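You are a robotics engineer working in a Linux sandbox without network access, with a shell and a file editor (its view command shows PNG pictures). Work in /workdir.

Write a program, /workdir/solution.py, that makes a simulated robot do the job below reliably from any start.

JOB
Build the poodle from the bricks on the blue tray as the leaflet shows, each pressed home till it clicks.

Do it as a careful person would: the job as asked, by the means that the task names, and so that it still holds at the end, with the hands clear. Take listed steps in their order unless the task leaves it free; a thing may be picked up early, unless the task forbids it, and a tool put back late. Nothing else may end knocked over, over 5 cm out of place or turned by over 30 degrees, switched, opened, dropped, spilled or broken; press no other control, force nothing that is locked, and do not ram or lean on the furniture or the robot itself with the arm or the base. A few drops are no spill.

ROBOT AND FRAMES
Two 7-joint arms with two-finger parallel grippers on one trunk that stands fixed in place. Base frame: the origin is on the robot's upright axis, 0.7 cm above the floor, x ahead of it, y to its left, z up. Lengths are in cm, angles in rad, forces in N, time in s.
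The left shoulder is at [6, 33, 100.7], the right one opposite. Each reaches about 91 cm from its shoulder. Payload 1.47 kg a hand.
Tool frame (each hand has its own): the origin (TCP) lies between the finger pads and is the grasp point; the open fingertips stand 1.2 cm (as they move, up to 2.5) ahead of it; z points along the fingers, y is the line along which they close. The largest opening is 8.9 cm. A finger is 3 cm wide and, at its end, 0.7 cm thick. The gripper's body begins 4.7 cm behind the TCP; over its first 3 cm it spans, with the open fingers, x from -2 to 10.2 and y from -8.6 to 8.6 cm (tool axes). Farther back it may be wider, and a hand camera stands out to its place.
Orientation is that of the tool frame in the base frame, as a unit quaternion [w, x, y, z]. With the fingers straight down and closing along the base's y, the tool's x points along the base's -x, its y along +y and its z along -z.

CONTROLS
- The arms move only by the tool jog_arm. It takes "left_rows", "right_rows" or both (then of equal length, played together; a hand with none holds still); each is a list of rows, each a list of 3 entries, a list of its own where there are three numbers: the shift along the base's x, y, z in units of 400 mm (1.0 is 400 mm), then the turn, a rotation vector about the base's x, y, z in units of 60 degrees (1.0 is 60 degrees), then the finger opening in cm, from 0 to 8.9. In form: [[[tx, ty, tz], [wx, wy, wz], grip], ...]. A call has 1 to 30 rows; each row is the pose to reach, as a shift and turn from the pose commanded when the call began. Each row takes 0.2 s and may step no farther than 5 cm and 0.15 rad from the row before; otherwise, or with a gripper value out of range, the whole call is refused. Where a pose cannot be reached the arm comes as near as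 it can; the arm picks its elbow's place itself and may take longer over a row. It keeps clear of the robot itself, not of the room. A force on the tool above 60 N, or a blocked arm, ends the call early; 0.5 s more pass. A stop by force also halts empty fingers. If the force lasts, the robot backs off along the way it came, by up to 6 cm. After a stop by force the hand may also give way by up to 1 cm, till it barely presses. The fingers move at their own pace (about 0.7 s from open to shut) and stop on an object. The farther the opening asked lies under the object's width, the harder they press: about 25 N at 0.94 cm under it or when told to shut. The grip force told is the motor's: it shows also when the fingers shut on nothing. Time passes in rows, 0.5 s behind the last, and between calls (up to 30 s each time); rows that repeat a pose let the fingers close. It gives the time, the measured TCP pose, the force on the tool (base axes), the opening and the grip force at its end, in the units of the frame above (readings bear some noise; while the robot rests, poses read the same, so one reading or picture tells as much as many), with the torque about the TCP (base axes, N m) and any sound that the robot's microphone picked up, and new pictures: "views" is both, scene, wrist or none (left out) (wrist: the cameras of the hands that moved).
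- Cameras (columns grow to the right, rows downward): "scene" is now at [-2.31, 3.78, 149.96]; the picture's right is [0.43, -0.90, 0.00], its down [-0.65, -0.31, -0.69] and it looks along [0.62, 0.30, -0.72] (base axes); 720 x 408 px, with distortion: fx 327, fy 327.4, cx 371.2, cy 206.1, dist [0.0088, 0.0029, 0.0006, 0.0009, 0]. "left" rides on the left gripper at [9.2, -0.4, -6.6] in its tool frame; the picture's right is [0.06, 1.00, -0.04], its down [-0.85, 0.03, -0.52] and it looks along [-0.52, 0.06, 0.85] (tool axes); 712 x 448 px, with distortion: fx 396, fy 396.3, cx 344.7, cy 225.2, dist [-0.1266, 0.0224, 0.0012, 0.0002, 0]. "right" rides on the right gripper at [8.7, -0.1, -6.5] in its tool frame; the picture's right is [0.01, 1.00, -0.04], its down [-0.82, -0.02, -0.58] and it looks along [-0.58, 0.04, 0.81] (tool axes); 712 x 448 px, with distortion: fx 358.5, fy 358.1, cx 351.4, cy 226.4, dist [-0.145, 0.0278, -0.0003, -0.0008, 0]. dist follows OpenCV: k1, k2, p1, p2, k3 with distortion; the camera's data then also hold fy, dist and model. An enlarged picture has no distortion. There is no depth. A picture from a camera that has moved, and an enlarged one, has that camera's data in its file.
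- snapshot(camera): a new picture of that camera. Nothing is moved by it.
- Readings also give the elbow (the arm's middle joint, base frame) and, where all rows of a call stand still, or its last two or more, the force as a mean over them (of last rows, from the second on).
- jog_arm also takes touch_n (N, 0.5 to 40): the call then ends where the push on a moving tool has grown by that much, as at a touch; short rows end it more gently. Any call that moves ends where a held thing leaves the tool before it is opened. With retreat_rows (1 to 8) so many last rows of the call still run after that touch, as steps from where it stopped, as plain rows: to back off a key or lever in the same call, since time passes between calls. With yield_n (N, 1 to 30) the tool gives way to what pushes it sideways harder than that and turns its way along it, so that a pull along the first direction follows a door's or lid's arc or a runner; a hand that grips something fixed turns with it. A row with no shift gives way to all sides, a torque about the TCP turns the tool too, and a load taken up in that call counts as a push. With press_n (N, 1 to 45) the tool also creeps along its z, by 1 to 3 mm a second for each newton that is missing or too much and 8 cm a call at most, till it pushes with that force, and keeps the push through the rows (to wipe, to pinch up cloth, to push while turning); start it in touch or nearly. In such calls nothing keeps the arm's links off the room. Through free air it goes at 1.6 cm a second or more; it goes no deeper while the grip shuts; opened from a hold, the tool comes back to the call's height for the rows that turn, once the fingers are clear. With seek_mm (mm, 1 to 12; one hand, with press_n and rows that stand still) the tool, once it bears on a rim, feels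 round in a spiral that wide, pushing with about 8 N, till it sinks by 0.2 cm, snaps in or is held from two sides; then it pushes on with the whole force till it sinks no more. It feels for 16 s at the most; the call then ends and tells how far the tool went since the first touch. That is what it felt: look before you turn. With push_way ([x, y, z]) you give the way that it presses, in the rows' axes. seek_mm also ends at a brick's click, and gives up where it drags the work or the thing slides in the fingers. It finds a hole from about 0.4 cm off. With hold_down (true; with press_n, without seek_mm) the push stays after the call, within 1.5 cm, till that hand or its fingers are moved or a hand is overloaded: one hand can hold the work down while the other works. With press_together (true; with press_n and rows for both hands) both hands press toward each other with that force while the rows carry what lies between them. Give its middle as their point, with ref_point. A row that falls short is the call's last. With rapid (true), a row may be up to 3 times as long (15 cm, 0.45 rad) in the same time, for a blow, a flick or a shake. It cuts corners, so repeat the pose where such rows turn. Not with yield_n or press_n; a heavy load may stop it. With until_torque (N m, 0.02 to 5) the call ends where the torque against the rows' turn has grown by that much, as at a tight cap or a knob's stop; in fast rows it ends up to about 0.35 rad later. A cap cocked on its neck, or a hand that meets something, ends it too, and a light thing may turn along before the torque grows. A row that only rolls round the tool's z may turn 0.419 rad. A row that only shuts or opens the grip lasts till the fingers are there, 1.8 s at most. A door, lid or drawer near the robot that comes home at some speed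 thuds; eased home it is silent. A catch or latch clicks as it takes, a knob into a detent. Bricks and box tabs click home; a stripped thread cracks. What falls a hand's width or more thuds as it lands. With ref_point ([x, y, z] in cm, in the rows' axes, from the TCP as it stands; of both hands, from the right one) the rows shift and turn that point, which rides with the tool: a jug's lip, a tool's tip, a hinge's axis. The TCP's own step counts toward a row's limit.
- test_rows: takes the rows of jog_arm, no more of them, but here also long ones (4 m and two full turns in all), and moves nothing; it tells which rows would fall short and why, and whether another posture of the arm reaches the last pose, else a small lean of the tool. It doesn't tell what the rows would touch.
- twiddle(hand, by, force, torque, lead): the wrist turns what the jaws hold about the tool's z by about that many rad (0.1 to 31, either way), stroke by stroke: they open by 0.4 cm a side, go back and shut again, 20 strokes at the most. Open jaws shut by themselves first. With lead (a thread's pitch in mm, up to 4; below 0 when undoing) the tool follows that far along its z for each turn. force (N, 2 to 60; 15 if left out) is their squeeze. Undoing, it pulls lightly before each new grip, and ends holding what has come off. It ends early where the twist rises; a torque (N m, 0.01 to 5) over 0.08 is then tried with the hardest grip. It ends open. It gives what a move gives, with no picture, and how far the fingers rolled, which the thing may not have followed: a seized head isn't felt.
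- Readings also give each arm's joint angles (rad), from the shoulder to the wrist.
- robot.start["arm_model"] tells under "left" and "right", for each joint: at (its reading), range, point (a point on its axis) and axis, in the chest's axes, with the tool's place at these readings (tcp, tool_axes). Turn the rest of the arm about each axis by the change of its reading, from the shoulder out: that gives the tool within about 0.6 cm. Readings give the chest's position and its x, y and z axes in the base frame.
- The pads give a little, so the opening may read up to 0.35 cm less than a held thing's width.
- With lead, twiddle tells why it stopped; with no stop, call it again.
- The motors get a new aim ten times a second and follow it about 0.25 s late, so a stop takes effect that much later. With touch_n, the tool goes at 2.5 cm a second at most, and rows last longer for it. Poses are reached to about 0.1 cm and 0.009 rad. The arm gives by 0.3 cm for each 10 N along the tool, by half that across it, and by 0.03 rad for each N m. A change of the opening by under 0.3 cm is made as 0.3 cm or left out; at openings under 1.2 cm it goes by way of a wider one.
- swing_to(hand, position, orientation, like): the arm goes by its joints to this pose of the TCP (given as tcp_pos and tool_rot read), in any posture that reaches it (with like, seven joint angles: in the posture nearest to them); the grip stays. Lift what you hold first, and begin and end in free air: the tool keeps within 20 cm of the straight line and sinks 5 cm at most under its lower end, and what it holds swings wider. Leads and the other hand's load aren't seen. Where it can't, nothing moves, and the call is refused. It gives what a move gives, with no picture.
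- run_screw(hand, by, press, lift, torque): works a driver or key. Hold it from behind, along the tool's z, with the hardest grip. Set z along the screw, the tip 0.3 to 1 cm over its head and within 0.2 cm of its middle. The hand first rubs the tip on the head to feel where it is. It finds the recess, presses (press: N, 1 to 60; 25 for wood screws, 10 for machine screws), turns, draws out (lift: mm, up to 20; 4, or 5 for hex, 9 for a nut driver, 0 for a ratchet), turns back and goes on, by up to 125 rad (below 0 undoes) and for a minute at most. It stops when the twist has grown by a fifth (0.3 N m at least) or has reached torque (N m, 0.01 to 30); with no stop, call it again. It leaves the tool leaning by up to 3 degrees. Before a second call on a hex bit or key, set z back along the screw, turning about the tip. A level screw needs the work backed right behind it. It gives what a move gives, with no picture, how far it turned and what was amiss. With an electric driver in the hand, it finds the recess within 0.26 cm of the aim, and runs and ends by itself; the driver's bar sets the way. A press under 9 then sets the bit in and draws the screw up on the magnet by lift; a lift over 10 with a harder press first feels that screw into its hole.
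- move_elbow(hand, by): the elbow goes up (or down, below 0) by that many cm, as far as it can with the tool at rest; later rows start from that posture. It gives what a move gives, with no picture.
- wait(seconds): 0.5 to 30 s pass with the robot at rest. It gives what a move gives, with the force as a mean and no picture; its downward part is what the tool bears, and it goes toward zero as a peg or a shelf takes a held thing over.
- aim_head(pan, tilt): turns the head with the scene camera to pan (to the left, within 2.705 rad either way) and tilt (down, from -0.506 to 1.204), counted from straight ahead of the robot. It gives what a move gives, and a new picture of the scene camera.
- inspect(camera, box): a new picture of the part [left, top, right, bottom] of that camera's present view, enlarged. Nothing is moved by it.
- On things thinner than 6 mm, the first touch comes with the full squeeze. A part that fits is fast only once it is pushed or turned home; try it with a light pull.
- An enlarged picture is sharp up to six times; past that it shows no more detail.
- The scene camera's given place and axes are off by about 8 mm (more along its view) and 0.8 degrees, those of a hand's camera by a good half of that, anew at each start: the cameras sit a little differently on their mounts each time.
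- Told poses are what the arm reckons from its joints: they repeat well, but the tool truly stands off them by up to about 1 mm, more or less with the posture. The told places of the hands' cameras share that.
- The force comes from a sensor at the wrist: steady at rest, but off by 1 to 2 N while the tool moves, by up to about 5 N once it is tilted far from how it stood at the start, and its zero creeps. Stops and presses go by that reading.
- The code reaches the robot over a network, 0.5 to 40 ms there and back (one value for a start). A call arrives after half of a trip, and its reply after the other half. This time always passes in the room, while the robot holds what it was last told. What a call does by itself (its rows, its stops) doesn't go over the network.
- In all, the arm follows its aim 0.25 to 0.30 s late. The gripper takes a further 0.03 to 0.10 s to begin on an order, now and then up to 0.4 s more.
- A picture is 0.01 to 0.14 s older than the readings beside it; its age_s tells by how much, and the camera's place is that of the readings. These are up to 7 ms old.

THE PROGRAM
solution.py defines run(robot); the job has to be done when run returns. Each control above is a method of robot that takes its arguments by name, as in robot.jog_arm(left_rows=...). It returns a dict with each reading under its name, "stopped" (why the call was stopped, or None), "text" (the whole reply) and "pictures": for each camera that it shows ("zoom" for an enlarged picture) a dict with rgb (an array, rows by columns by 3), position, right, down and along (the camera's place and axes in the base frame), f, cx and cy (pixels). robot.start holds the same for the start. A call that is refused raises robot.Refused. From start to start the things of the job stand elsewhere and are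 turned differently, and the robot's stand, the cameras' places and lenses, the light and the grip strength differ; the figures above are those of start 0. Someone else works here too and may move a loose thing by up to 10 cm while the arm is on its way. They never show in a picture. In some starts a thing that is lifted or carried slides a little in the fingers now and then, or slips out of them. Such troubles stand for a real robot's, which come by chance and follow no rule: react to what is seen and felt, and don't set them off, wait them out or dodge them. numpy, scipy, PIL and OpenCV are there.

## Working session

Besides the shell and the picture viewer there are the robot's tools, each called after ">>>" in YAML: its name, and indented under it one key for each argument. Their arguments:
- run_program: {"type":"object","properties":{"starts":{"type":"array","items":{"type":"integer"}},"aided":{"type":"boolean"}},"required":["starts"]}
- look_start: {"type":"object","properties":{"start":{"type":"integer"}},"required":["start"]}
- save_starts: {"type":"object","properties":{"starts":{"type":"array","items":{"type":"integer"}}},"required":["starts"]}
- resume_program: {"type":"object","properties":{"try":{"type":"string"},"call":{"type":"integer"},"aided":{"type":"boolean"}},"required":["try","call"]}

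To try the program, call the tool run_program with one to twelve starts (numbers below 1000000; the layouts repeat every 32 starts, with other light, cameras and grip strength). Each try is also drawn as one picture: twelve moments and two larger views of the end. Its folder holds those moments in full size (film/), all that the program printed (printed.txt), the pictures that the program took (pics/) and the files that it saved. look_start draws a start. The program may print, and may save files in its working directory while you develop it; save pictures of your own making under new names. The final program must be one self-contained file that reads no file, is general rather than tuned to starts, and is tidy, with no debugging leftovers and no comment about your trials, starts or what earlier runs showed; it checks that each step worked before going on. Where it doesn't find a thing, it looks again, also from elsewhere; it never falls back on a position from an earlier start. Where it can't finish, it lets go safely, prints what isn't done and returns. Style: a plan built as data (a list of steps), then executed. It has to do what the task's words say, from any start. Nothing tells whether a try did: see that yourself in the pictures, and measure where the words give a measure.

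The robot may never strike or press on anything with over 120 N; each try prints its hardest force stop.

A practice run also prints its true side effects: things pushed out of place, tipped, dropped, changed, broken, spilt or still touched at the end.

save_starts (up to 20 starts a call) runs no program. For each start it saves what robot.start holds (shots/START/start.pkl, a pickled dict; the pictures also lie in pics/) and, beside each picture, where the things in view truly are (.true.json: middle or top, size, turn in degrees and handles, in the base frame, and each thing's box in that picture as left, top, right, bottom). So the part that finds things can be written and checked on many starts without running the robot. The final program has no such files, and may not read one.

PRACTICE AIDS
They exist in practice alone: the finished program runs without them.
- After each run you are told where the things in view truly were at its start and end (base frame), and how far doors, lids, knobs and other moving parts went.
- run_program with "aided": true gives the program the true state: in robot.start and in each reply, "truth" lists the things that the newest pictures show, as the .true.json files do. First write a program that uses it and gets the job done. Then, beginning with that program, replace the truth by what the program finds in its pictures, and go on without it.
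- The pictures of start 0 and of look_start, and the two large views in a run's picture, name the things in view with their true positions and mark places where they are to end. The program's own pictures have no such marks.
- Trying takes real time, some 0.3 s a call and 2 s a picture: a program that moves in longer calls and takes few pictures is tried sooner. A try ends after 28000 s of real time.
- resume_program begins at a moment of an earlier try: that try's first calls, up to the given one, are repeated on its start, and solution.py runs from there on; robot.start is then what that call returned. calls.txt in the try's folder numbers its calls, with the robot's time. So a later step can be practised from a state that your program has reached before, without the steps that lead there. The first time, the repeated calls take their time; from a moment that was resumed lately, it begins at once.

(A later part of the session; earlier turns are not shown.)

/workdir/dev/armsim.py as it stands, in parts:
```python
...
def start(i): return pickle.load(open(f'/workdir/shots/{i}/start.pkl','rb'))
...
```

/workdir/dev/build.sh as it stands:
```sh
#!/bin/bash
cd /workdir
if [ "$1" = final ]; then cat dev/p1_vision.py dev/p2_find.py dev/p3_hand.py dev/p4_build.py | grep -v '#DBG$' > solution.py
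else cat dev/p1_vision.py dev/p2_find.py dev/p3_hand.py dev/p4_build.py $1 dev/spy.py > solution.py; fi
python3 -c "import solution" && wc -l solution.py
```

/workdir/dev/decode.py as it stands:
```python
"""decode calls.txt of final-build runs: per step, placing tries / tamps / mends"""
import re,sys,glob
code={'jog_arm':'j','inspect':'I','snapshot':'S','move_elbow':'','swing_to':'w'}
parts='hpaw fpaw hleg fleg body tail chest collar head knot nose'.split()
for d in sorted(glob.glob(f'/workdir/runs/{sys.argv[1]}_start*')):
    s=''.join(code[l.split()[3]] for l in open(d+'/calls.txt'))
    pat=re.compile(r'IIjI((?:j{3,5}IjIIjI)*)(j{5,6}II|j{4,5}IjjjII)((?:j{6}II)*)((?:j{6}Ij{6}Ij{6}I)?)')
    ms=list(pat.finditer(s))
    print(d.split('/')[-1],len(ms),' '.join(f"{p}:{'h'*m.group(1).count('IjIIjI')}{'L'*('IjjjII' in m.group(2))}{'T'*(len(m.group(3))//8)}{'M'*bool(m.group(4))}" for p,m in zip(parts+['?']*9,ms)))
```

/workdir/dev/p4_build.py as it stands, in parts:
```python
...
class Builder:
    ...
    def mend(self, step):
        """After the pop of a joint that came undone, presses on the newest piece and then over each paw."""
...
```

>>> run_program:
  starts: [308,311,314,317,319,320,323,325,329,332,334,337]
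  aided: false

```text
start 308: the program ran to its end; ended at 575 s after 415 calls; force stops 0; side effects: none; picture: runs/034_start308/film.png
truly, at the start (base frame, cm): white round brick middle [60.0, 43.6, 90.8], turned 13.0 degrees; white round brick middle [54.1, 3.1, 90.8], turned -102.0 degrees; pink two-by-two brick middle [66.1, 12.6, 90.8], turned -134.0 degrees; pink two-by-two brick middle [61.6, 3.6, 90.8], turned 34.0 degrees; pink two-by-six brick middle [68.5, 21.2, 90.8], turned -179.0 degrees; white two-by-three brick middle [65.7, 41.7, 90.8], turned -128.0 degrees; white round brick middle [54.4, 41.4, 90.8], turned 43.0 degrees; teal two-by-two building plate middle [69.0, 1.7, 90.2], turned -116.0 degrees; pink two-by-three brick middle [66.1, 31.2, 90.8], turned -153.0 degrees; black one-by-two building tile middle [44.8, 40.6, 90.0], turned 78.0 degrees; white round brick middle [47.6, 4.4, 90.8], turned -18.0 degrees; red ring middle [61.2, -13.5, 99.8], turned -82.0 degrees; green base plate middle [49.8, 20.1, 90.2], turned -88.0 degrees; orange ring middle [61.2, -13.5, 97.7], turned -83.0 degrees; yellow ring middle [61.2, -13.5, 95.6], turned -83.0 degrees; green ring middle [61.2, -13.5, 93.6], turned -83.0 degrees
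truly, at the end (base frame, cm): white round brick middle [48.4, 18.3, 101.7], turned -178.0 degrees; white round brick middle [48.2, 24.7, 91.5], turned -88.0 degrees; pink two-by-two brick middle [48.4, 18.3, 93.4], turned -178.0 degrees; pink two-by-two brick middle [48.2, 24.7, 93.4], turned 2.0 degrees; pink two-by-six brick middle [48.3, 21.5, 95.3], turned -88.0 degrees; white two-by-three brick middle [48.4, 19.1, 97.2], turned -88.0 degrees; white round brick middle [48.2, 24.7, 97.2], turned -178.0 degrees; teal two-by-two building plate middle [48.4, 18.3, 98.5], turned -88.0 degrees; pink two-by-three brick middle [48.4, 17.5, 99.8], turned -88.0 degrees; black one-by-two building tile middle [48.5, 15.9, 100.8], turned 2.0 degrees; white round brick middle [48.4, 18.3, 91.5], turned 2.0 degrees; green base plate middle [48.4, 19.9, 90.2], turned -88.0 degrees; blue play tray middle [57.9, 20.6, 89.8], turned -88.0 degrees; red ring middle [61.2, -13.5, 99.8], turned -82.0 degrees; orange ring middle [61.2, -13.5, 97.7], turned -83.0 degrees; yellow ring middle [61.2, -13.5, 95.6], turned -83.0 degrees
truly, parts that move: top drawer slides from 0 (shut) to 400 (open) mm: 78.3 at the start, 78.3 to 78.3 on the way, 78.3 at the end
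collar: stopped in row 5 (left hand): the held thing left the tool; the commanded pose is now the measured one
All pieces are pressed home.

start 311: the program ran to its end; ended at 404 s after 298 calls; force stops 0; side effects: none; picture: runs/034_start311/film.png
truly, at the start (base frame, cm): white round brick middle [62.8, 31.6, 92.0], turned -148.0 degrees; white round brick middle [44.8, -1.7, 92.0], turned 118.0 degrees; pink two-by-two brick middle [62.7, -0.4, 92.0], turned 123.0 degrees; pink two-by-two brick middle [52.2, -2.9, 92.0], turned -9.0 degrees; pink two-by-six brick middle [66.4, 11.4, 92.0], turned -83.0 degrees; white two-by-three brick middle [70.2, 31.0, 92.0], turned 132.0 degrees; white round brick middle [55.5, 33.6, 92.0], turned -174.0 degrees; teal two-by-two building plate middle [58.5, -7.4, 91.3], turned 130.0 degrees; pink two-by-three brick middle [66.1, 23.7, 92.0], turned 76.0 degrees; black one-by-two building tile middle [47.7, 36.0, 91.1], turned 62.0 degrees; white round brick middle [37.3, 0.0, 92.0], turned 48.0 degrees; toy box middle [52.3, -72.1, 105.2], turned -104.0 degrees; green base plate middle [47.4, 14.9, 91.3], turned -104.0 degrees; red ring middle [50.8, -24.2, 100.7], turned -50.0 degrees; blue play tray middle [55.3, 13.2, 91.0], turned -104.0 degrees; orange ring middle [50.8, -24.2, 98.7], turned -50.0 degrees
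truly, at the end (base frame, cm): white round brick middle [46.8, 13.9, 92.6], turned -14.0 degrees; white round brick middle [48.3, 20.1, 98.4], turned 76.0 degrees; pink two-by-two brick middle [46.8, 13.9, 94.5], turned 76.0 degrees; pink two-by-two brick middle [48.3, 20.1, 94.5], turned -14.0 degrees; pink two-by-six brick middle [47.6, 17.0, 96.5], turned -104.0 degrees; white two-by-three brick middle [47.0, 14.7, 98.4], turned -104.0 degrees; white round brick middle [48.3, 20.1, 92.6], turned -104.0 degrees; teal two-by-two building plate middle [46.8, 13.9, 99.7], turned 166.0 degrees; pink two-by-three brick middle [46.6, 13.1, 100.9], turned 76.0 degrees; black one-by-two building tile middle [46.2, 11.6, 102.0], turned -14.0 degrees; white round brick middle [46.8, 13.9, 102.9], turned 166.0 degrees; toy box middle [52.3, -72.1, 105.2], turned -104.0 degrees; green base plate middle [47.2, 15.5, 91.3], turned -104.0 degrees; red ring middle [50.8, -24.2, 100.7], turned -50.0 degrees; orange ring middle [50.8, -24.2, 98.7], turned -50.0 degrees; blue play tray middle [55.3, 13.2, 91.0], turned -104.0 degrees
truly, parts that move: top drawer slides from 0 (shut) to 400 (open) mm: 0 at the start, 0 to 0 on the way, 0 at the end
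hind paw: the white round brick is no longer where it was
All pieces are pressed home.

start 314: the program ran to its end; ended at 386 s after 297 calls; force stops 0; side effects: none; picture: runs/034_start314/film.png
truly, at the start (base frame, cm): white round brick middle [65.2, 30.4, 92.3], turned 93.0 degrees; white round brick middle [52.8, -3.5, 92.3], turned 97.0 degrees; pink two-by-two brick middle [66.5, 1.2, 92.3], turned -91.0 degrees; pink two-by-two brick middle [59.8, -5.6, 92.3], turned -133.0 degrees; pink two-by-six brick middle [70.5, 10.1, 92.3], turned 60.0 degrees; white two-by-three brick middle [70.0, 21.7, 92.3], turned -124.0 degrees; white round brick middle [59.3, 32.6, 92.3], turned 106.0 degrees; teal two-by-two building plate middle [67.3, -8.5, 91.7], turned -132.0 degrees; pink two-by-three brick middle [72.0, 32.5, 92.3], turned 91.0 degrees; black one-by-two building tile middle [50.0, 35.0, 91.5], turned -79.0 degrees; white round brick middle [43.4, -1.6, 92.3], turned -4.0 degrees; toy box middle [66.1, -72.1, 106.1], turned -97.0 degrees; green base plate middle [51.4, 13.8, 91.7], turned -98.0 degrees; red ring middle [59.1, -23.3, 101.4], turned -152.0 degrees; orange ring middle [59.1, -23.3, 99.3], turned -152.0 degrees; yellow ring middle [59.1, -23.3, 97.2], turned -152.0 degrees
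truly, at the end (base frame, cm): white round brick middle [52.1, 18.2, 98.7], turned 172.0 degrees; white round brick middle [52.1, 18.2, 93.0], turned 82.0 degrees; pink two-by-two brick middle [51.2, 11.9, 94.9], turned -98.0 degrees; pink two-by-two brick middle [52.1, 18.2, 94.9], turned -98.0 degrees; pink two-by-six brick middle [51.7, 15.0, 96.8], turned 82.0 degrees; white two-by-three brick middle [51.3, 12.7, 98.7], turned -98.0 degrees; white round brick middle [51.2, 11.9, 93.0], turned 172.0 degrees; teal two-by-two building plate middle [51.2, 11.9, 100.0], turned 172.0 degrees; pink two-by-three brick middle [51.1, 11.1, 101.3], turned -98.0 degrees; black one-by-two building tile middle [50.9, 9.5, 102.4], turned -8.0 degrees; white round brick middle [51.2, 11.9, 103.2], turned 82.0 degrees; green base plate middle [51.4, 13.4, 91.7], turned -98.0 degrees; toy box middle [66.1, -72.1, 106.1], turned -97.0 degrees; blue play tray middle [59.4, 13.0, 91.4], turned -97.0 degrees; red ring middle [59.1, -23.3, 101.4], turned -152.0 degrees; orange ring middle [59.1, -23.3, 99.3], turned -152.0 degrees
truly, parts that move: top drawer slides from 0 (shut) to 400 (open) mm: 0 at the start, 0 to 0 on the way, 0 at the end
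All pieces are pressed home.

start 317: the program ran to its end; ended at 877 s after 639 calls; force stops 0; side effects: none; picture: runs/034_start317/film.png
truly, at the start (base frame, cm): white round brick middle [64.1, 31.3, 91.5], turned -106.0 degrees; white round brick middle [52.7, -3.2, 91.5], turned 29.0 degrees; pink two-by-two brick middle [68.6, 2.6, 91.5], turned 59.0 degrees; pink two-by-two brick middle [57.8, -3.1, 91.5], turned -79.0 degrees; pink two-by-six brick middle [70.2, 13.7, 91.5], turned 15.0 degrees; white two-by-three brick middle [72.2, 30.7, 91.5], turned -79.0 degrees; white round brick middle [55.7, 34.7, 91.5], turned 104.0 degrees; teal two-by-two building plate middle [66.5, -6.4, 90.9], turned 52.0 degrees; pink two-by-three brick middle [70.7, 22.9, 91.5], turned 31.0 degrees; black one-by-two building tile middle [48.7, 35.6, 90.6], turned -62.0 degrees; white round brick middle [44.0, -1.1, 91.5], turned 33.0 degrees; green base plate middle [50.9, 14.1, 90.9], turned -96.0 degrees; blue play tray middle [59.0, 13.4, 90.5], turned -96.0 degrees; red ring middle [53.9, -26.9, 100.2], turned -79.0 degrees; orange ring middle [53.9, -26.9, 98.2], turned -79.0 degrees; yellow ring middle [53.9, -26.9, 96.2], turned -79.0 degrees
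truly, at the end (base frame, cm): white round brick middle [50.8, 12.2, 92.1], turned 174.0 degrees; white round brick middle [51.4, 18.5, 92.1], turned 84.0 degrees; pink two-by-two brick middle [50.7, 12.2, 94.1], turned -6.0 degrees; pink two-by-two brick middle [51.4, 18.5, 94.1], turned -96.0 degrees; pink two-by-six brick middle [51.1, 15.3, 96.0], turned 84.0 degrees; white two-by-three brick middle [50.8, 13.0, 97.9], turned 84.0 degrees; white round brick middle [51.4, 18.5, 97.9], turned -96.0 degrees; teal two-by-two building plate middle [50.7, 12.2, 99.2], turned -6.0 degrees; pink two-by-three brick middle [50.6, 11.4, 100.5], turned 84.0 degrees; black one-by-two building tile middle [42.9, 40.8, 90.2], turned 8.0 degrees; white round brick middle [50.7, 12.2, 102.4], turned 84.0 degrees; green base plate middle [50.9, 13.8, 90.9], turned -96.0 degrees; red ring middle [53.9, -26.9, 100.2], turned -79.0 degrees; orange ring middle [53.9, -26.9, 98.2], turned -79.0 degrees; blue play tray middle [59.0, 13.4, 90.5], turned -96.0 degrees; yellow ring middle [53.9, -26.9, 96.2], turned -79.0 degrees
truly, parts that move: top drawer slides from 0 (shut) to 400 (open) mm: 73.5 at the start, 73.5 to 73.5 on the way, 73.5 at the end
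nose: stopped in row 6 (left hand): the held thing left the tool; the commanded pose is now the measured one
nose: no black 1x2 tile is to be seen on the tray
nose: no black 1x2 tile is to be seen on the tray
nose: no black 1x2 tile is to be seen on the tray
nose: no black 1x2 tile is to be seen on the tray
nose: no black 1x2 tile is to be seen on the tray
nose: no black 1x2 tile is to be seen on the tray
nose: no black 1x2 tile is to be seen on the tray
Giving up: nose failed 8 times.
Not done: nose.

start 319: the program ran to its end; ended at 376 s after 292 calls; force stops 0; side effects: none; picture: runs/034_start319/film.png
truly, at the start (base frame, cm): white round brick middle [63.4, 32.5, 92.4], turned -180.0 degrees; white round brick middle [50.6, -4.1, 92.4], turned 78.0 degrees; pink two-by-two brick middle [63.0, 1.7, 92.4], turned -140.0 degrees; pink two-by-two brick middle [57.9, -3.1, 92.4], turned 30.0 degrees; pink two-by-six brick middle [67.2, 9.4, 92.4], turned -165.0 degrees; white two-by-three brick middle [65.7, 22.0, 92.4], turned -168.0 degrees; white round brick middle [54.0, 34.7, 92.4], turned 159.0 degrees; teal two-by-two building plate middle [61.6, -6.5, 91.7], turned 44.0 degrees; pink two-by-three brick middle [68.7, 29.5, 92.4], turned -73.0 degrees; black one-by-two building tile middle [47.5, 34.2, 91.5], turned -99.0 degrees; white round brick middle [42.8, -3.0, 92.4], turned 133.0 degrees; red ring middle [48.3, -23.8, 101.2], turned -66.0 degrees; green base plate middle [48.8, 12.7, 91.7], turned -99.0 degrees; orange ring middle [48.3, -23.8, 99.2], turned -66.0 degrees; yellow ring middle [48.3, -23.8, 97.1], turned -66.0 degrees; green ring middle [48.3, -23.8, 95.1], turned -66.0 degrees
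truly, at the end (base frame, cm): white round brick middle [49.1, 16.7, 98.8], turned -97.0 degrees; white round brick middle [49.1, 16.7, 93.0], turned 83.0 degrees; pink two-by-two brick middle [48.3, 10.3, 94.9], turned -97.0 degrees; pink two-by-two brick middle [49.1, 16.7, 94.9], turned -7.0 degrees; pink two-by-six brick middle [48.7, 13.5, 96.9], turned -97.0 degrees; white two-by-three brick middle [48.4, 11.1, 98.8], turned -97.0 degrees; white round brick middle [48.3, 10.3, 103.3], turned -7.0 degrees; teal two-by-two building plate middle [48.3, 10.3, 100.1], turned 83.0 degrees; pink two-by-three brick middle [48.2, 9.6, 101.3], turned 83.0 degrees; black one-by-two building tile middle [48.0, 8.0, 102.4], turned 173.0 degrees; white round brick middle [48.3, 10.3, 93.0], turned 173.0 degrees; green base plate middle [48.5, 11.9, 91.7], turned -97.0 degrees; red ring middle [48.3, -23.8, 101.2], turned -66.0 degrees; blue play tray middle [56.8, 11.7, 91.4], turned -99.0 degrees; orange ring middle [48.3, -23.8, 99.2], turned -66.0 degrees; yellow ring middle [48.3, -23.8, 97.1], turned -66.0 degrees
truly, parts that move: top drawer slides from 0 (shut) to 400 (open) mm: 0 at the start, 0 to 0 on the way, 0 at the end
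All pieces are pressed home.

start 320: the program ran to its end; ended at 465 s after 351 calls; force stops 0; side effects: none; picture: runs/034_start320/film.png
truly, at the start (base frame, cm): white round brick middle [55.6, 46.9, 90.9], turned -125.0 degrees; white round brick middle [48.9, 8.8, 90.9], turned -25.0 degrees; pink two-by-two brick middle [64.2, 14.4, 90.9], turned 15.0 degrees; pink two-by-two brick middle [55.4, 12.4, 90.9], turned -133.0 degrees; pink two-by-six brick middle [61.5, 25.1, 90.9], turned 175.0 degrees; white two-by-three brick middle [59.7, 38.6, 90.9], turned -109.0 degrees; white round brick middle [46.3, 45.5, 90.9], turned -29.0 degrees; teal two-by-two building plate middle [64.1, 8.8, 90.2], turned 148.0 degrees; pink two-by-three brick middle [62.8, 46.3, 90.9], turned -149.0 degrees; black one-by-two building tile middle [39.0, 45.8, 90.0], turned -59.0 degrees; green base plate middle [45.0, 25.8, 90.2], turned -85.0 degrees; blue play tray middle [53.0, 26.7, 89.9], turned -85.0 degrees; red ring middle [61.6, -10.2, 100.2], turned -43.0 degrees; orange ring middle [61.6, -10.2, 98.1], turned -43.0 degrees; yellow ring middle [61.6, -10.2, 95.9], turned -43.0 degrees; green ring middle [61.6, -10.2, 93.8], turned -43.0 degrees
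truly, at the end (base frame, cm): white round brick middle [44.2, 25.0, 101.8], turned 6.0 degrees; white round brick middle [43.6, 31.4, 91.5], turned 6.0 degrees; pink two-by-two brick middle [43.6, 31.4, 93.4], turned 6.0 degrees; pink two-by-two brick middle [44.2, 25.0, 93.4], turned -174.0 degrees; pink two-by-six brick middle [43.9, 28.2, 95.4], turned -84.0 degrees; white two-by-three brick middle [44.2, 25.8, 97.3], turned -84.0 degrees; white round brick middle [43.6, 31.4, 97.3], turned 96.0 degrees; teal two-by-two building plate middle [44.2, 25.0, 98.6], turned -174.0 degrees; pink two-by-three brick middle [44.3, 24.2, 99.9], turned -84.0 degrees; black one-by-two building tile middle [44.4, 22.6, 100.9], turned 6.0 degrees; white round brick middle [44.3, 25.0, 91.5], turned 6.0 degrees; green base plate middle [44.1, 26.6, 90.2], turned -84.0 degrees; blue play tray middle [53.0, 26.7, 89.9], turned -85.0 degrees; red ring middle [61.6, -10.2, 100.2], turned -43.0 degrees; orange ring middle [61.6, -10.2, 98.1], turned -43.0 degrees; yellow ring middle [61.6, -10.2, 95.9], turned -43.0 degrees
truly, parts that move: top drawer slides from 0 (shut) to 400 (open) mm: 40.5 at the start, 40.5 to 40.5 on the way, 40.5 at the end
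All pieces are pressed home.

start 323: the program ran to its end; ended at 322 s after 258 calls; force stops 0; side effects: none; picture: runs/034_start323/film.png
truly, at the start (base frame, cm): white round brick middle [61.7, 34.6, 91.9], turned 13.0 degrees; white round brick middle [47.0, 1.2, 91.9], turned 65.0 degrees; pink two-by-two brick middle [61.1, 4.1, 91.9], turned -20.0 degrees; pink two-by-two brick middle [54.6, -1.7, 91.9], turned -61.0 degrees; pink two-by-six brick middle [64.4, 14.6, 91.9], turned 146.0 degrees; white two-by-three brick middle [67.6, 26.4, 91.9], turned 42.0 degrees; white round brick middle [56.2, 35.9, 91.9], turned 9.0 degrees; teal two-by-two building plate middle [63.5, -4.3, 91.3], turned 134.0 degrees; pink two-by-three brick middle [71.3, 33.3, 91.9], turned 122.0 degrees; black one-by-two building tile middle [47.8, 38.1, 91.1], turned -96.0 degrees; white round brick middle [40.8, 1.1, 91.9], turned 114.0 degrees; toy box middle [56.2, -69.6, 105.0], turned -102.0 degrees; red ring middle [44.2, -18.5, 101.3], turned -159.0 degrees; orange ring middle [44.2, -18.5, 99.1], turned -159.0 degrees; yellow ring middle [44.2, -18.5, 97.0], turned -159.0 degrees; green ring middle [44.2, -18.5, 94.9], turned -159.0 degrees
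truly, at the end (base frame, cm): white round brick middle [48.0, 21.8, 98.3], turned 78.0 degrees; white round brick middle [48.0, 21.8, 92.5], turned 78.0 degrees; pink two-by-two brick middle [48.0, 21.8, 94.5], turned -12.0 degrees; pink two-by-two brick middle [46.6, 15.6, 94.5], turned -102.0 degrees; pink two-by-six brick middle [47.3, 18.7, 96.4], turned 78.0 degrees; white two-by-three brick middle [46.8, 16.4, 98.3], turned 78.0 degrees; white round brick middle [46.6, 15.6, 102.8], turned 78.0 degrees; teal two-by-two building plate middle [46.6, 15.6, 99.6], turned 78.0 degrees; pink two-by-three brick middle [46.5, 14.8, 100.9], turned -102.0 degrees; black one-by-two building tile middle [46.1, 13.2, 102.0], turned -12.0 degrees; white round brick middle [46.7, 15.6, 92.5], turned 78.0 degrees; toy box middle [56.2, -69.6, 105.0], turned -102.0 degrees; green base plate middle [47.0, 17.1, 91.3], turned -102.0 degrees; red ring middle [44.2, -18.5, 101.3], turned -159.0 degrees; orange ring middle [44.2, -18.5, 99.1], turned -159.0 degrees; yellow ring middle [44.2, -18.5, 97.0], turned -159.0 degrees
truly, parts that move: top drawer slides from 0 (shut) to 400 (open) mm: 69.8 at the start, 69.8 to 69.8 on the way, 69.8 at the end
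All pieces are pressed home.

start 325: the program ran to its end; ended at 329 s after 259 calls; force stops 0; side effects: none; picture: runs/034_start325/film.png
truly, at the start (base frame, cm): white round brick middle [61.2, 33.1, 91.0], turned 177.0 degrees; white round brick middle [48.3, -2.2, 91.0], turned 88.0 degrees; pink two-by-two brick middle [61.6, 2.1, 91.0], turned 45.0 degrees; pink two-by-two brick middle [54.9, -3.1, 91.0], turned -48.0 degrees; pink two-by-six brick middle [67.0, 12.5, 91.0], turned -174.0 degrees; white two-by-three brick middle [66.1, 23.7, 91.0], turned -148.0 degrees; white round brick middle [56.8, 35.3, 91.0], turned 136.0 degrees; teal two-by-two building plate middle [60.8, -3.8, 90.4], turned -141.0 degrees; pink two-by-three brick middle [66.8, 31.0, 91.0], turned 141.0 degrees; black one-by-two building tile middle [46.5, 36.7, 90.1], turned 102.0 degrees; white round brick middle [42.4, -2.0, 91.0], turned -45.0 degrees; red ring middle [57.1, -21.9, 100.1], turned -140.0 degrees; orange ring middle [57.1, -21.9, 98.0], turned -140.0 degrees; yellow ring middle [57.1, -21.9, 95.9], turned -140.0 degrees; green ring middle [57.1, -21.9, 93.8], turned -140.0 degrees; blue ring middle [57.1, -21.9, 91.7], turned -140.0 degrees
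truly, at the end (base frame, cm): white round brick middle [48.7, 20.3, 97.4], turned -99.0 degrees; white round brick middle [48.6, 20.3, 91.6], turned 80.0 degrees; pink two-by-two brick middle [48.6, 20.3, 93.6], turned 81.0 degrees; pink two-by-two brick middle [47.6, 14.0, 93.6], turned -9.0 degrees; pink two-by-six brick middle [48.1, 17.2, 95.5], turned -99.0 degrees; white two-by-three brick middle [47.7, 14.8, 97.4], turned -99.0 degrees; white round brick middle [47.6, 14.0, 101.9], turned -100.0 degrees; teal two-by-two building plate middle [47.6, 14.0, 98.7], turned -99.0 degrees; pink two-by-three brick middle [47.5, 13.3, 100.0], turned 80.0 degrees; black one-by-two building tile middle [47.2, 11.7, 101.0], turned 171.0 degrees; white round brick middle [47.6, 14.0, 91.6], turned -10.0 degrees; red ring middle [57.1, -21.9, 100.1], turned -140.0 degrees; orange ring middle [57.1, -21.9, 98.0], turned -140.0 degrees; green base plate middle [47.9, 15.6, 90.4], turned -99.0 degrees; yellow ring middle [57.1, -21.9, 95.9], turned -140.0 degrees; green ring middle [57.1, -21.9, 93.8], turned -140.0 degrees
truly, parts that move: top drawer slides from 0 (shut) to 400 (open) mm: 0 at the start, 0 to 0 on the way, 0 at the end
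All pieces are pressed home.

start 329: the program ran to its end; ended at 369 s after 282 calls; force stops 0; side effects: none; picture: runs/034_start329/film.png
truly, at the start (base frame, cm): white round brick middle [51.5, 57.8, 91.6], turned -149.0 degrees; white round brick middle [51.9, 19.5, 91.6], turned -110.0 degrees; pink two-by-two brick middle [64.7, 30.9, 91.6], turned 68.0 degrees; pink two-by-two brick middle [59.5, 20.9, 91.6], turned -81.0 degrees; pink two-by-six brick middle [61.2, 38.3, 91.6], turned 83.0 degrees; white two-by-three brick middle [58.4, 57.8, 91.6], turned 51.0 degrees; white round brick middle [46.2, 58.1, 91.6], turned 34.0 degrees; teal two-by-two building plate middle [64.4, 23.6, 90.9], turned 25.0 degrees; pink two-by-three brick middle [62.2, 51.4, 91.6], turned 108.0 degrees; black one-by-two building tile middle [37.0, 55.6, 90.7], turned 108.0 degrees; white round brick middle [44.8, 18.0, 91.6], turned -130.0 degrees; red ring middle [55.7, -1.2, 100.2], turned -69.0 degrees; orange ring middle [55.7, -1.2, 98.2], turned -69.0 degrees; yellow ring middle [55.7, -1.2, 96.2], turned -69.0 degrees; green ring middle [55.7, -1.2, 94.2], turned -69.0 degrees; blue ring middle [55.7, -1.2, 92.2], turned -69.0 degrees
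truly, at the end (base frame, cm): white round brick middle [43.9, 40.6, 98.0], turned -79.0 degrees; white round brick middle [43.9, 40.6, 92.2], turned -79.0 degrees; pink two-by-two brick middle [45.2, 34.3, 94.1], turned 11.0 degrees; pink two-by-two brick middle [43.9, 40.6, 94.1], turned -79.0 degrees; pink two-by-six brick middle [44.6, 37.5, 96.0], turned 101.0 degrees; white two-by-three brick middle [45.0, 35.1, 98.0], turned 101.0 degrees; white round brick middle [45.2, 34.3, 102.4], turned -169.0 degrees; teal two-by-two building plate middle [45.2, 34.3, 99.2], turned 11.0 degrees; pink two-by-three brick middle [45.3, 33.6, 100.5], turned 101.0 degrees; black one-by-two building tile middle [45.6, 32.0, 101.6], turned -169.0 degrees; white round brick middle [45.2, 34.3, 92.2], turned -169.0 degrees; green base plate middle [44.9, 35.9, 90.9], turned -79.0 degrees; blue play tray middle [53.4, 37.1, 90.6], turned -80.0 degrees; red ring middle [55.7, -1.2, 100.2], turned -69.0 degrees
truly, parts that move: top drawer slides from 0 (shut) to 400 (open) mm: 0 at the start, 0 to 0 on the way, 0 at the end
All pieces are pressed home.

start 332: the program ran to its end; ended at 456 s after 339 calls; force stops 0; side effects: none; picture: runs/034_start332/film.png
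truly, at the start (base frame, cm): white round brick middle [65.3, 42.0, 90.7], turned -57.0 degrees; white round brick middle [53.2, 3.1, 90.7], turned -79.0 degrees; pink two-by-two brick middle [67.8, 8.0, 90.7], turned -53.0 degrees; pink two-by-two brick middle [62.0, 1.5, 90.7], turned 43.0 degrees; pink two-by-six brick middle [69.6, 17.5, 90.7], turned -17.0 degrees; white two-by-three brick middle [74.3, 29.8, 90.7], turned 58.0 degrees; white round brick middle [60.5, 39.7, 90.7], turned 99.0 degrees; teal two-by-two building plate middle [69.7, 3.2, 90.1], turned -149.0 degrees; pink two-by-three brick middle [72.6, 38.1, 90.7], turned -120.0 degrees; black one-by-two building tile middle [51.8, 41.4, 89.9], turned -85.0 degrees; white round brick middle [45.6, 5.3, 90.7], turned -80.0 degrees; red ring middle [60.2, -14.8, 99.5], turned -49.0 degrees; orange ring middle [60.2, -14.8, 97.5], turned -49.0 degrees; yellow ring middle [60.2, -14.8, 95.5], turned -49.0 degrees; green base plate middle [53.7, 20.4, 90.1], turned -98.0 degrees; green ring middle [60.2, -14.8, 93.4], turned -49.0 degrees
truly, at the end (base frame, cm): white round brick middle [52.9, 24.1, 97.1], turned 82.0 degrees; white round brick middle [52.9, 24.1, 91.4], turned -98.0 degrees; pink two-by-two brick middle [52.1, 17.8, 93.3], turned -98.0 degrees; pink two-by-two brick middle [52.9, 24.1, 93.3], turned 82.0 degrees; pink two-by-six brick middle [52.5, 21.0, 95.2], turned 82.0 degrees; white two-by-three brick middle [52.2, 18.6, 97.1], turned 82.0 degrees; white round brick middle [52.1, 17.8, 91.4], turned 172.0 degrees; teal two-by-two building plate middle [52.0, 17.8, 98.4], turned 172.0 degrees; pink two-by-three brick middle [51.9, 17.0, 99.7], turned -98.0 degrees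; black one-by-two building tile middle [51.7, 15.4, 100.7], turned -8.0 degrees; white round brick middle [52.0, 17.8, 101.6], turned -8.0 degrees; green base plate middle [52.3, 19.4, 90.1], turned -98.0 degrees; blue play tray middle [61.7, 19.5, 89.7], turned -98.0 degrees; red ring middle [60.2, -14.8, 99.5], turned -49.0 degrees; orange ring middle [60.2, -14.8, 97.5], turned -49.0 degrees; yellow ring middle [60.2, -14.8, 95.5], turned -49.0 degrees
truly, parts that move: top drawer slides from 0 (shut) to 400 (open) mm: 0 at the start, 0 to 0 on the way, 0 at the end
body: a joint came undone and is pressed again
tail: a joint came undone and is pressed again
collar: a joint came undone and is pressed again
All pieces are pressed home.

start 334: the program ran to its end; ended at 431 s after 320 calls; force stops 0; side effects: none; picture: runs/034_start334/film.png
truly, at the start (base frame, cm): white round brick middle [63.5, 32.0, 92.0], turned -68.0 degrees; white round brick middle [47.1, -2.0, 92.0], turned 52.0 degrees; pink two-by-two brick middle [61.9, -0.7, 92.0], turned -170.0 degrees; pink two-by-two brick middle [54.8, -1.1, 92.0], turned -82.0 degrees; pink two-by-six brick middle [63.5, 10.2, 92.0], turned 92.0 degrees; white two-by-three brick middle [66.8, 19.6, 92.0], turned 178.0 degrees; white round brick middle [58.3, 31.8, 92.0], turned 7.0 degrees; teal two-by-two building plate middle [59.2, -5.8, 91.3], turned -141.0 degrees; pink two-by-three brick middle [69.6, 30.0, 92.0], turned -115.0 degrees; black one-by-two building tile middle [49.5, 36.3, 91.1], turned -125.0 degrees; white round brick middle [39.7, 0.0, 92.0], turned -97.0 degrees; red ring middle [45.8, -26.9, 100.6], turned -114.0 degrees; green base plate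 middle [48.6, 14.7, 91.3], turned -105.0 degrees; orange ring middle [45.8, -26.9, 98.6], turned -114.0 degrees; yellow ring middle [45.8, -26.9, 96.6], turned -114.0 degrees; green ring middle [45.8, -26.9, 94.6], turned -114.0 degrees
truly, at the end (base frame, cm): white round brick middle [46.6, 13.2, 102.8], turned 75.0 degrees; white round brick middle [48.4, 19.4, 92.6], turned 75.0 degrees; pink two-by-two brick middle [46.7, 13.2, 94.5], turned 164.0 degrees; pink two-by-two brick middle [48.4, 19.4, 94.5], turned -106.0 degrees; pink two-by-six brick middle [47.5, 16.3, 96.4], turned 75.0 degrees; white two-by-three brick middle [46.9, 14.0, 98.4], turned -105.0 degrees; white round brick middle [46.7, 13.2, 92.6], turned 75.0 degrees; teal two-by-two building plate middle [46.7, 13.2, 99.6], turned -105.0 degrees; pink two-by-three brick middle [46.4, 12.4, 100.9], turned 75.0 degrees; black one-by-two building tile middle [46.0, 10.9, 102.0], turned -15.0 degrees; white round brick middle [48.4, 19.4, 98.4], turned -15.0 degrees; red ring middle [45.8, -26.9, 100.6], turned -114.0 degrees; orange ring middle [45.8, -26.9, 98.6], turned -114.0 degrees; yellow ring middle [45.8, -26.9, 96.6], turned -114.0 degrees; green base plate middle [47.1, 14.7, 91.3], turned -105.0 degrees; green ring middle [45.8, -26.9, 94.6], turned -114.0 degrees
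truly, parts that move: top drawer slides from 0 (shut) to 400 (open) mm: 0 at the start, 0 to 0 on the way, 0 at the end
All pieces are pressed home.

start 337: the program ran to its end; ended at 486 s after 360 calls; force stops 0; side effects: none; picture: runs/034_start337/film.png
truly, at the start (base frame, cm): white round brick middle [62.6, 30.8, 91.7], turned -11.0 degrees; white round brick middle [51.6, -5.0, 91.7], turned 59.0 degrees; pink two-by-two brick middle [65.1, 0.2, 91.7], turned 124.0 degrees; pink two-by-two brick middle [57.9, -1.4, 91.7], turned -175.0 degrees; pink two-by-six brick middle [67.6, 7.9, 91.7], turned 30.0 degrees; white two-by-three brick middle [73.3, 29.9, 91.7], turned 37.0 degrees; white round brick middle [57.3, 30.9, 91.7], turned 98.0 degrees; teal two-by-two building plate middle [64.2, -8.6, 91.1], turned -33.0 degrees; pink two-by-three brick middle [68.9, 21.0, 91.7], turned -134.0 degrees; black one-by-two building tile middle [50.5, 34.6, 90.9], turned -83.0 degrees; white round brick middle [42.4, -2.0, 91.7], turned -98.0 degrees; red ring middle [52.4, -21.5, 100.6], turned -96.0 degrees; orange ring middle [52.4, -21.5, 98.6], turned -96.0 degrees; yellow ring middle [52.4, -21.5, 96.5], turned -97.0 degrees; green base plate middle [50.6, 13.5, 91.1], turned -102.0 degrees; green ring middle [52.4, -21.5, 94.5], turned -97.0 degrees
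truly, at the end (base frame, cm): white round brick middle [49.7, 11.6, 102.6], turned -100.0 degrees; white round brick middle [50.8, 17.9, 92.4], turned 80.0 degrees; pink two-by-two brick middle [49.7, 11.6, 94.3], turned 80.0 degrees; pink two-by-two brick middle [50.8, 17.9, 94.3], turned 170.0 degrees; pink two-by-six brick middle [50.3, 14.8, 96.2], turned 80.0 degrees; white two-by-three brick middle [49.9, 12.4, 98.1], turned 80.0 degrees; white round brick middle [49.7, 11.6, 92.4], turned 80.0 degrees; teal two-by-two building plate middle [49.7, 11.6, 99.4], turned 80.0 degrees; pink two-by-three brick middle [49.6, 10.9, 100.7], turned -100.0 degrees; black one-by-two building tile middle [49.3, 9.3, 101.8], turned -10.0 degrees; white round brick middle [50.8, 17.9, 98.2], turned -10.0 degrees; red ring middle [52.4, -21.5, 100.6], turned -96.0 degrees; orange ring middle [52.4, -21.5, 98.6], turned -96.0 degrees; yellow ring middle [52.4, -21.5, 96.5], turned -97.0 degrees; green ring middle [52.4, -21.5, 94.5], turned -97.0 degrees; green base plate middle [50.0, 13.2, 91.1], turned -100.0 degrees
truly, parts that move: top drawer slides from 0 (shut) to 400 (open) mm: 77.7 at the start, 77.7 to 77.7 on the way, 77.7 at the end
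front paw: the white round brick is no longer where it was
All pieces are pressed home.
```

```bash
cd /workdir
python3 dev/decode.py 034; python3 - <<'E'
import re,glob,cv2,numpy as np
code={'jog_arm':'j','inspect':'I','snapshot':'S','move_elbow':'e','swing_to':'w'}
s=''.join(code[l.split()[3]] for l in open('runs/034_start332/calls.txt'))
for m in re.finditer(r'II(e?j{6}Ie?j{6}Ie?j{6}I)(?!I)',s): print('mend starts at call',m.start(1)+1,s[m.start(1)-26:m.start(1)],'|',m.group(1))
L=sorted(glob.glob('runs/034_start317/pics/*.png'))
lefts=[i for i,f in enumerate(L) if 'left' in f]; print([L[i].split('/')[-1] for i in lefts])
i=lefts[4]; tiles=[]
for f in [L[i]]+L[i+2:i+10]:
    im=cv2.resize(cv2.imread(f),(420,265)); cv2.putText(im,f.split("/")[-1],(5,20),0,0.6,(0,255,255),2); tiles.append(im)
cv2.imwrite('dev/b.png',np.vstack([np.hstack(tiles[i:i+3]) for i in range(0,9,3)]))
E
```

```text
034_start308 11 hpaw:T fpaw: hleg:LT fleg:LT body:LT tail:T chest:LT collar:T head:hhhLT knot:LT nose:
034_start311 11 hpaw: fpaw: hleg: fleg: body:T tail: chest: collar:hh head: knot: nose:
034_start314 11 hpaw: fpaw: hleg: fleg: body:hT tail: chest:hT collar: head: knot: nose:
034_start317 10 hpaw: fpaw: hleg: fleg: body:T tail: chest: collar: head: knot:
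034_start319 11 hpaw: fpaw: hleg:h fleg: body:T tail: chest:T collar: head:T knot: nose:
034_start320 11 hpaw: fpaw: hleg: fleg:T body:LT tail: chest:hhLT collar:hhh head:h knot: nose:
034_start323 11 hpaw: fpaw: hleg: fleg: body:T tail: chest: collar: head: knot: nose:
034_start325 11 hpaw: fpaw: hleg: fleg: body:T tail: chest: collar: head: knot: nose:
034_start329 11 hpaw: fpaw: hleg:T fleg: body:T tail: chest:h collar: head: knot: nose:
034_start332 11 hpaw: fpaw: hleg:T fleg: body:TM tail:M chest: collar:M head: knot: nose:T
034_start334 11 hpaw:T fpaw:T hleg:T fleg: body:T tail: chest:LT collar: head:T knot:T nose:
034_start337 11 hpaw: fpaw: hleg:hT fleg:h body:hT tail: chest:hT collar:T head: knot: nose:T
mend starts at call 144 IjIjjjjIIjIjjjjjIIjjjjjjII | jjjjjjIjjjjjjIjjjjjjI
mend starts at call 185 jjjjjIjjIjIjjjjIIjIjjjjjII | jjjjjjIjjjjjjIjjjjjjI
mend starts at call 247 jjjIIjIejIjjjjjIIjIjjjjjII | jjjjjjIjjjjjjIjjjjjjI
['000_left.png', '002_left.png', '006_left.png', '008_left.png', '295_left.png', '352_left.png', '410_left.png', '466_left.png', '523_left.png', '578_left.png', '638_left.png', '693_left.png']
```

View /workdir/dev/b.png

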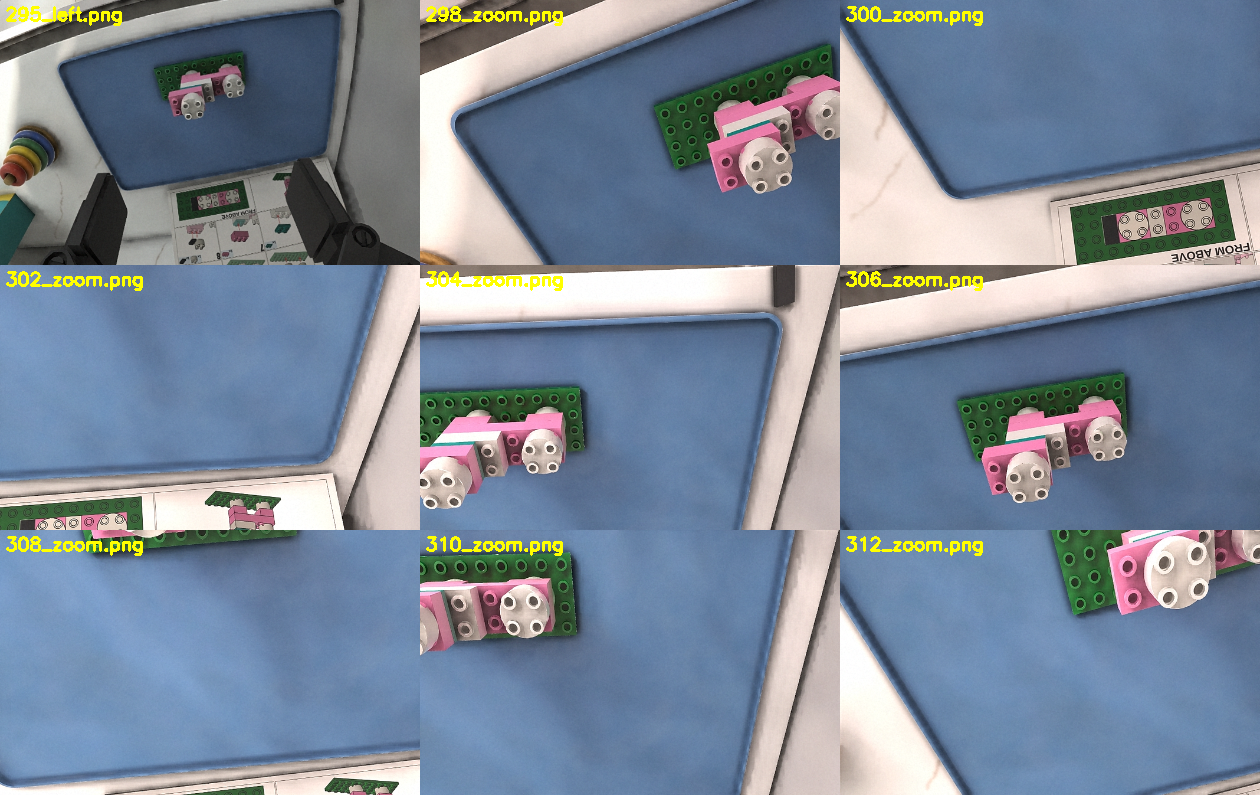

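```bash
cd /workdir && cat > dev/probe.py <<'E'
def run(robot):
    s = robot.start
    print("t", s["t"], "heard", s.get("heard"), "F", s["left_wrist_force"], "p", s["left_tcp_pos"], "w", s["left_gripper_width"])
E
cp dev/probe.py solution.py
```

```text
(no output)
```

>>> resume_program:
  try: "034_start332"
  call: 145

```text
start 332: the program ran to its end; ended at 188 s after 0 calls; force stops 0; side effects: poodle is still touched; picture: runs/035_start332/film.png
truly, at the start (base frame, cm): white round brick middle [65.3, 42.0, 90.7], turned -57.0 degrees; white round brick middle [53.2, 3.1, 90.7], turned -79.0 degrees; pink two-by-two brick middle [67.8, 8.0, 90.7], turned -53.0 degrees; pink two-by-two brick middle [62.0, 1.5, 90.7], turned 43.0 degrees; pink two-by-six brick middle [69.6, 17.5, 90.7], turned -17.0 degrees; white two-by-three brick middle [74.3, 29.8, 90.7], turned 58.0 degrees; white round brick middle [60.5, 39.7, 90.7], turned 99.0 degrees; teal two-by-two building plate middle [69.7, 3.2, 90.1], turned -149.0 degrees; pink two-by-three brick middle [72.6, 38.1, 90.7], turned -120.0 degrees; black one-by-two building tile middle [51.8, 41.4, 89.9], turned -85.0 degrees; white round brick middle [45.6, 5.3, 90.7], turned -80.0 degrees; red ring middle [60.2, -14.8, 99.5], turned -49.0 degrees; orange ring middle [60.2, -14.8, 97.5], turned -49.0 degrees; yellow ring middle [60.2, -14.8, 95.5], turned -49.0 degrees; green base plate middle [53.7, 20.4, 90.1], turned -98.0 degrees; green ring middle [60.2, -14.8, 93.4], turned -49.0 degrees
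truly, at the end (base frame, cm): white round brick middle [65.3, 42.0, 90.7], turned -57.0 degrees; white round brick middle [54.0, 25.0, 91.4], turned -98.0 degrees; pink two-by-two brick middle [53.0, 18.7, 93.3], turned -98.0 degrees; pink two-by-two brick middle [54.0, 25.0, 93.3], turned 82.0 degrees; pink two-by-six brick middle [53.5, 21.9, 95.2], turned 82.0 degrees; white two-by-three brick middle [74.3, 29.8, 90.7], turned 58.0 degrees; white round brick middle [53.0, 18.7, 91.4], turned 172.0 degrees; teal two-by-two building plate middle [69.7, 3.2, 90.1], turned -149.0 degrees; pink two-by-three brick middle [72.6, 38.1, 90.7], turned -120.0 degrees; black one-by-two building tile middle [51.8, 41.4, 89.9], turned -85.0 degrees; white round brick middle [45.6, 5.3, 90.7], turned -80.0 degrees; green base plate middle [53.3, 20.3, 90.1], turned -98.0 degrees; blue play tray middle [61.7, 19.5, 89.7], turned -98.0 degrees; top drawer middle [61.2, 2.1, 75.7], slid to 0.0 (shut 0.0, open 40.0); brick poodle leaflet middle [90.5, 15.6, 102.4], turned -95.0 degrees; red ring middle [60.2, -14.8, 99.5], turned -49.0 degrees
truly, parts that move: top drawer slides from 0 (shut) to 400 (open) mm: 0 at the start, 0 to 0 on the way, 0 at the end
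t 187.7 heard None F [-0.5, 0.3, 0.4] p [53.54, 21.72, 98.8] w 0.0
```

>>> resume_program:
  try: "034_start332"
  call: 186

```text
start 332: the program ran to its end; ended at 249 s after 0 calls; force stops 0; side effects: poodle is still touched; picture: runs/036_start332/film.png
truly, at the start (base frame, cm): white round brick middle [65.3, 42.0, 90.7], turned -57.0 degrees; white round brick middle [53.2, 3.1, 90.7], turned -79.0 degrees; pink two-by-two brick middle [67.8, 8.0, 90.7], turned -53.0 degrees; pink two-by-two brick middle [62.0, 1.5, 90.7], turned 43.0 degrees; pink two-by-six brick middle [69.6, 17.5, 90.7], turned -17.0 degrees; white two-by-three brick middle [74.3, 29.8, 90.7], turned 58.0 degrees; white round brick middle [60.5, 39.7, 90.7], turned 99.0 degrees; teal two-by-two building plate middle [69.7, 3.2, 90.1], turned -149.0 degrees; pink two-by-three brick middle [72.6, 38.1, 90.7], turned -120.0 degrees; black one-by-two building tile middle [51.8, 41.4, 89.9], turned -85.0 degrees; white round brick middle [45.6, 5.3, 90.7], turned -80.0 degrees; red ring middle [60.2, -14.8, 99.5], turned -49.0 degrees; orange ring middle [60.2, -14.8, 97.5], turned -49.0 degrees; yellow ring middle [60.2, -14.8, 95.5], turned -49.0 degrees; green base plate middle [53.7, 20.4, 90.1], turned -98.0 degrees; green ring middle [60.2, -14.8, 93.4], turned -49.0 degrees
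truly, at the end (base frame, cm): white round brick middle [53.6, 24.7, 91.4], turned -98.0 degrees; pink two-by-two brick middle [52.7, 18.4, 93.3], turned -98.0 degrees; pink two-by-two brick middle [53.6, 24.7, 93.3], turned 82.0 degrees; pink two-by-six brick middle [53.1, 21.6, 95.2], turned 82.0 degrees; white two-by-three brick middle [74.4, 29.8, 90.7], turned 58.0 degrees; white round brick middle [52.7, 18.4, 91.4], turned 172.0 degrees; teal two-by-two building plate middle [69.7, 3.2, 90.1], turned -149.0 degrees; pink two-by-three brick middle [72.6, 38.1, 90.7], turned -120.0 degrees; white round brick middle [45.6, 5.3, 90.7], turned -80.0 degrees; green base plate middle [52.9, 20.0, 90.1], turned -98.0 degrees; blue play tray middle [61.7, 19.5, 89.7], turned -98.0 degrees; top drawer middle [61.2, 2.1, 75.7], slid to 0.0 (shut 0.0, open 40.0); red ring middle [60.2, -14.8, 99.5], turned -49.0 degrees; brick poodle leaflet middle [90.5, 15.6, 102.4], turned -95.0 degrees; orange ring middle [60.2, -14.8, 97.5], turned -49.0 degrees; yellow ring middle [60.2, -14.8, 95.5], turned -49.0 degrees
truly, parts that move: top drawer slides from 0 (shut) to 400 (open) mm: 0 at the start, 0 to 0 on the way, 0 at the end
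t 248.8 heard None F [0.0, 0.5, 0.4] p [53.5, 24.65, 100.74] w 0.0
```

>>> resume_program:
  try: "034_start332"
  call: 248

```text
start 332: the program ran to its end; ended at 328 s after 0 calls; force stops 0; side effects: the hand isn't clear of poodle; picture: runs/037_start332/film.png
truly, at the start (base frame, cm): white round brick middle [65.3, 42.0, 90.7], turned -57.0 degrees; white round brick middle [53.2, 3.1, 90.7], turned -79.0 degrees; pink two-by-two brick middle [67.8, 8.0, 90.7], turned -53.0 degrees; pink two-by-two brick middle [62.0, 1.5, 90.7], turned 43.0 degrees; pink two-by-six brick middle [69.6, 17.5, 90.7], turned -17.0 degrees; white two-by-three brick middle [74.3, 29.8, 90.7], turned 58.0 degrees; white round brick middle [60.5, 39.7, 90.7], turned 99.0 degrees; teal two-by-two building plate middle [69.7, 3.2, 90.1], turned -149.0 degrees; pink two-by-three brick middle [72.6, 38.1, 90.7], turned -120.0 degrees; black one-by-two building tile middle [51.8, 41.4, 89.9], turned -85.0 degrees; white round brick middle [45.6, 5.3, 90.7], turned -80.0 degrees; red ring middle [60.2, -14.8, 99.5], turned -49.0 degrees; orange ring middle [60.2, -14.8, 97.5], turned -49.0 degrees; yellow ring middle [60.2, -14.8, 95.5], turned -49.0 degrees; green base plate middle [53.7, 20.4, 90.1], turned -98.0 degrees; green ring middle [60.2, -14.8, 93.4], turned -49.0 degrees
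truly, at the end (base frame, cm): white round brick middle [53.0, 24.4, 97.1], turned 82.0 degrees; white round brick middle [53.0, 24.4, 91.4], turned -98.0 degrees; pink two-by-two brick middle [52.2, 18.1, 93.3], turned -98.0 degrees; pink two-by-two brick middle [53.0, 24.4, 93.3], turned 82.0 degrees; pink two-by-six brick middle [52.6, 21.2, 95.2], turned 82.0 degrees; white two-by-three brick middle [52.3, 18.8, 97.1], turned 82.0 degrees; white round brick middle [52.2, 18.0, 91.4], turned 172.0 degrees; teal two-by-two building plate middle [52.2, 18.1, 98.7], turned 172.0 degrees; pink two-by-three brick middle [72.6, 38.1, 90.7], turned -120.0 degrees; white round brick middle [45.6, 5.3, 90.7], turned -80.0 degrees; green base plate middle [52.4, 19.6, 90.1], turned -98.0 degrees; blue play tray middle [61.7, 19.5, 89.7], turned -98.0 degrees; top drawer middle [61.2, 2.1, 75.7], slid to 0.0 (shut 0.0, open 40.0); red ring middle [60.2, -14.8, 99.5], turned -49.0 degrees; orange ring middle [60.2, -14.8, 97.5], turned -49.0 degrees; yellow ring middle [60.2, -14.8, 95.5], turned -49.0 degrees
truly, parts that move: top drawer slides from 0 (shut) to 400 (open) mm: 0 at the start, 0 to 0 on the way, 0 at the end
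t 327.9 heard None F [-0.5, 0.5, 0.3] p [52.06, 18.06, 101.65] w 0.0
```

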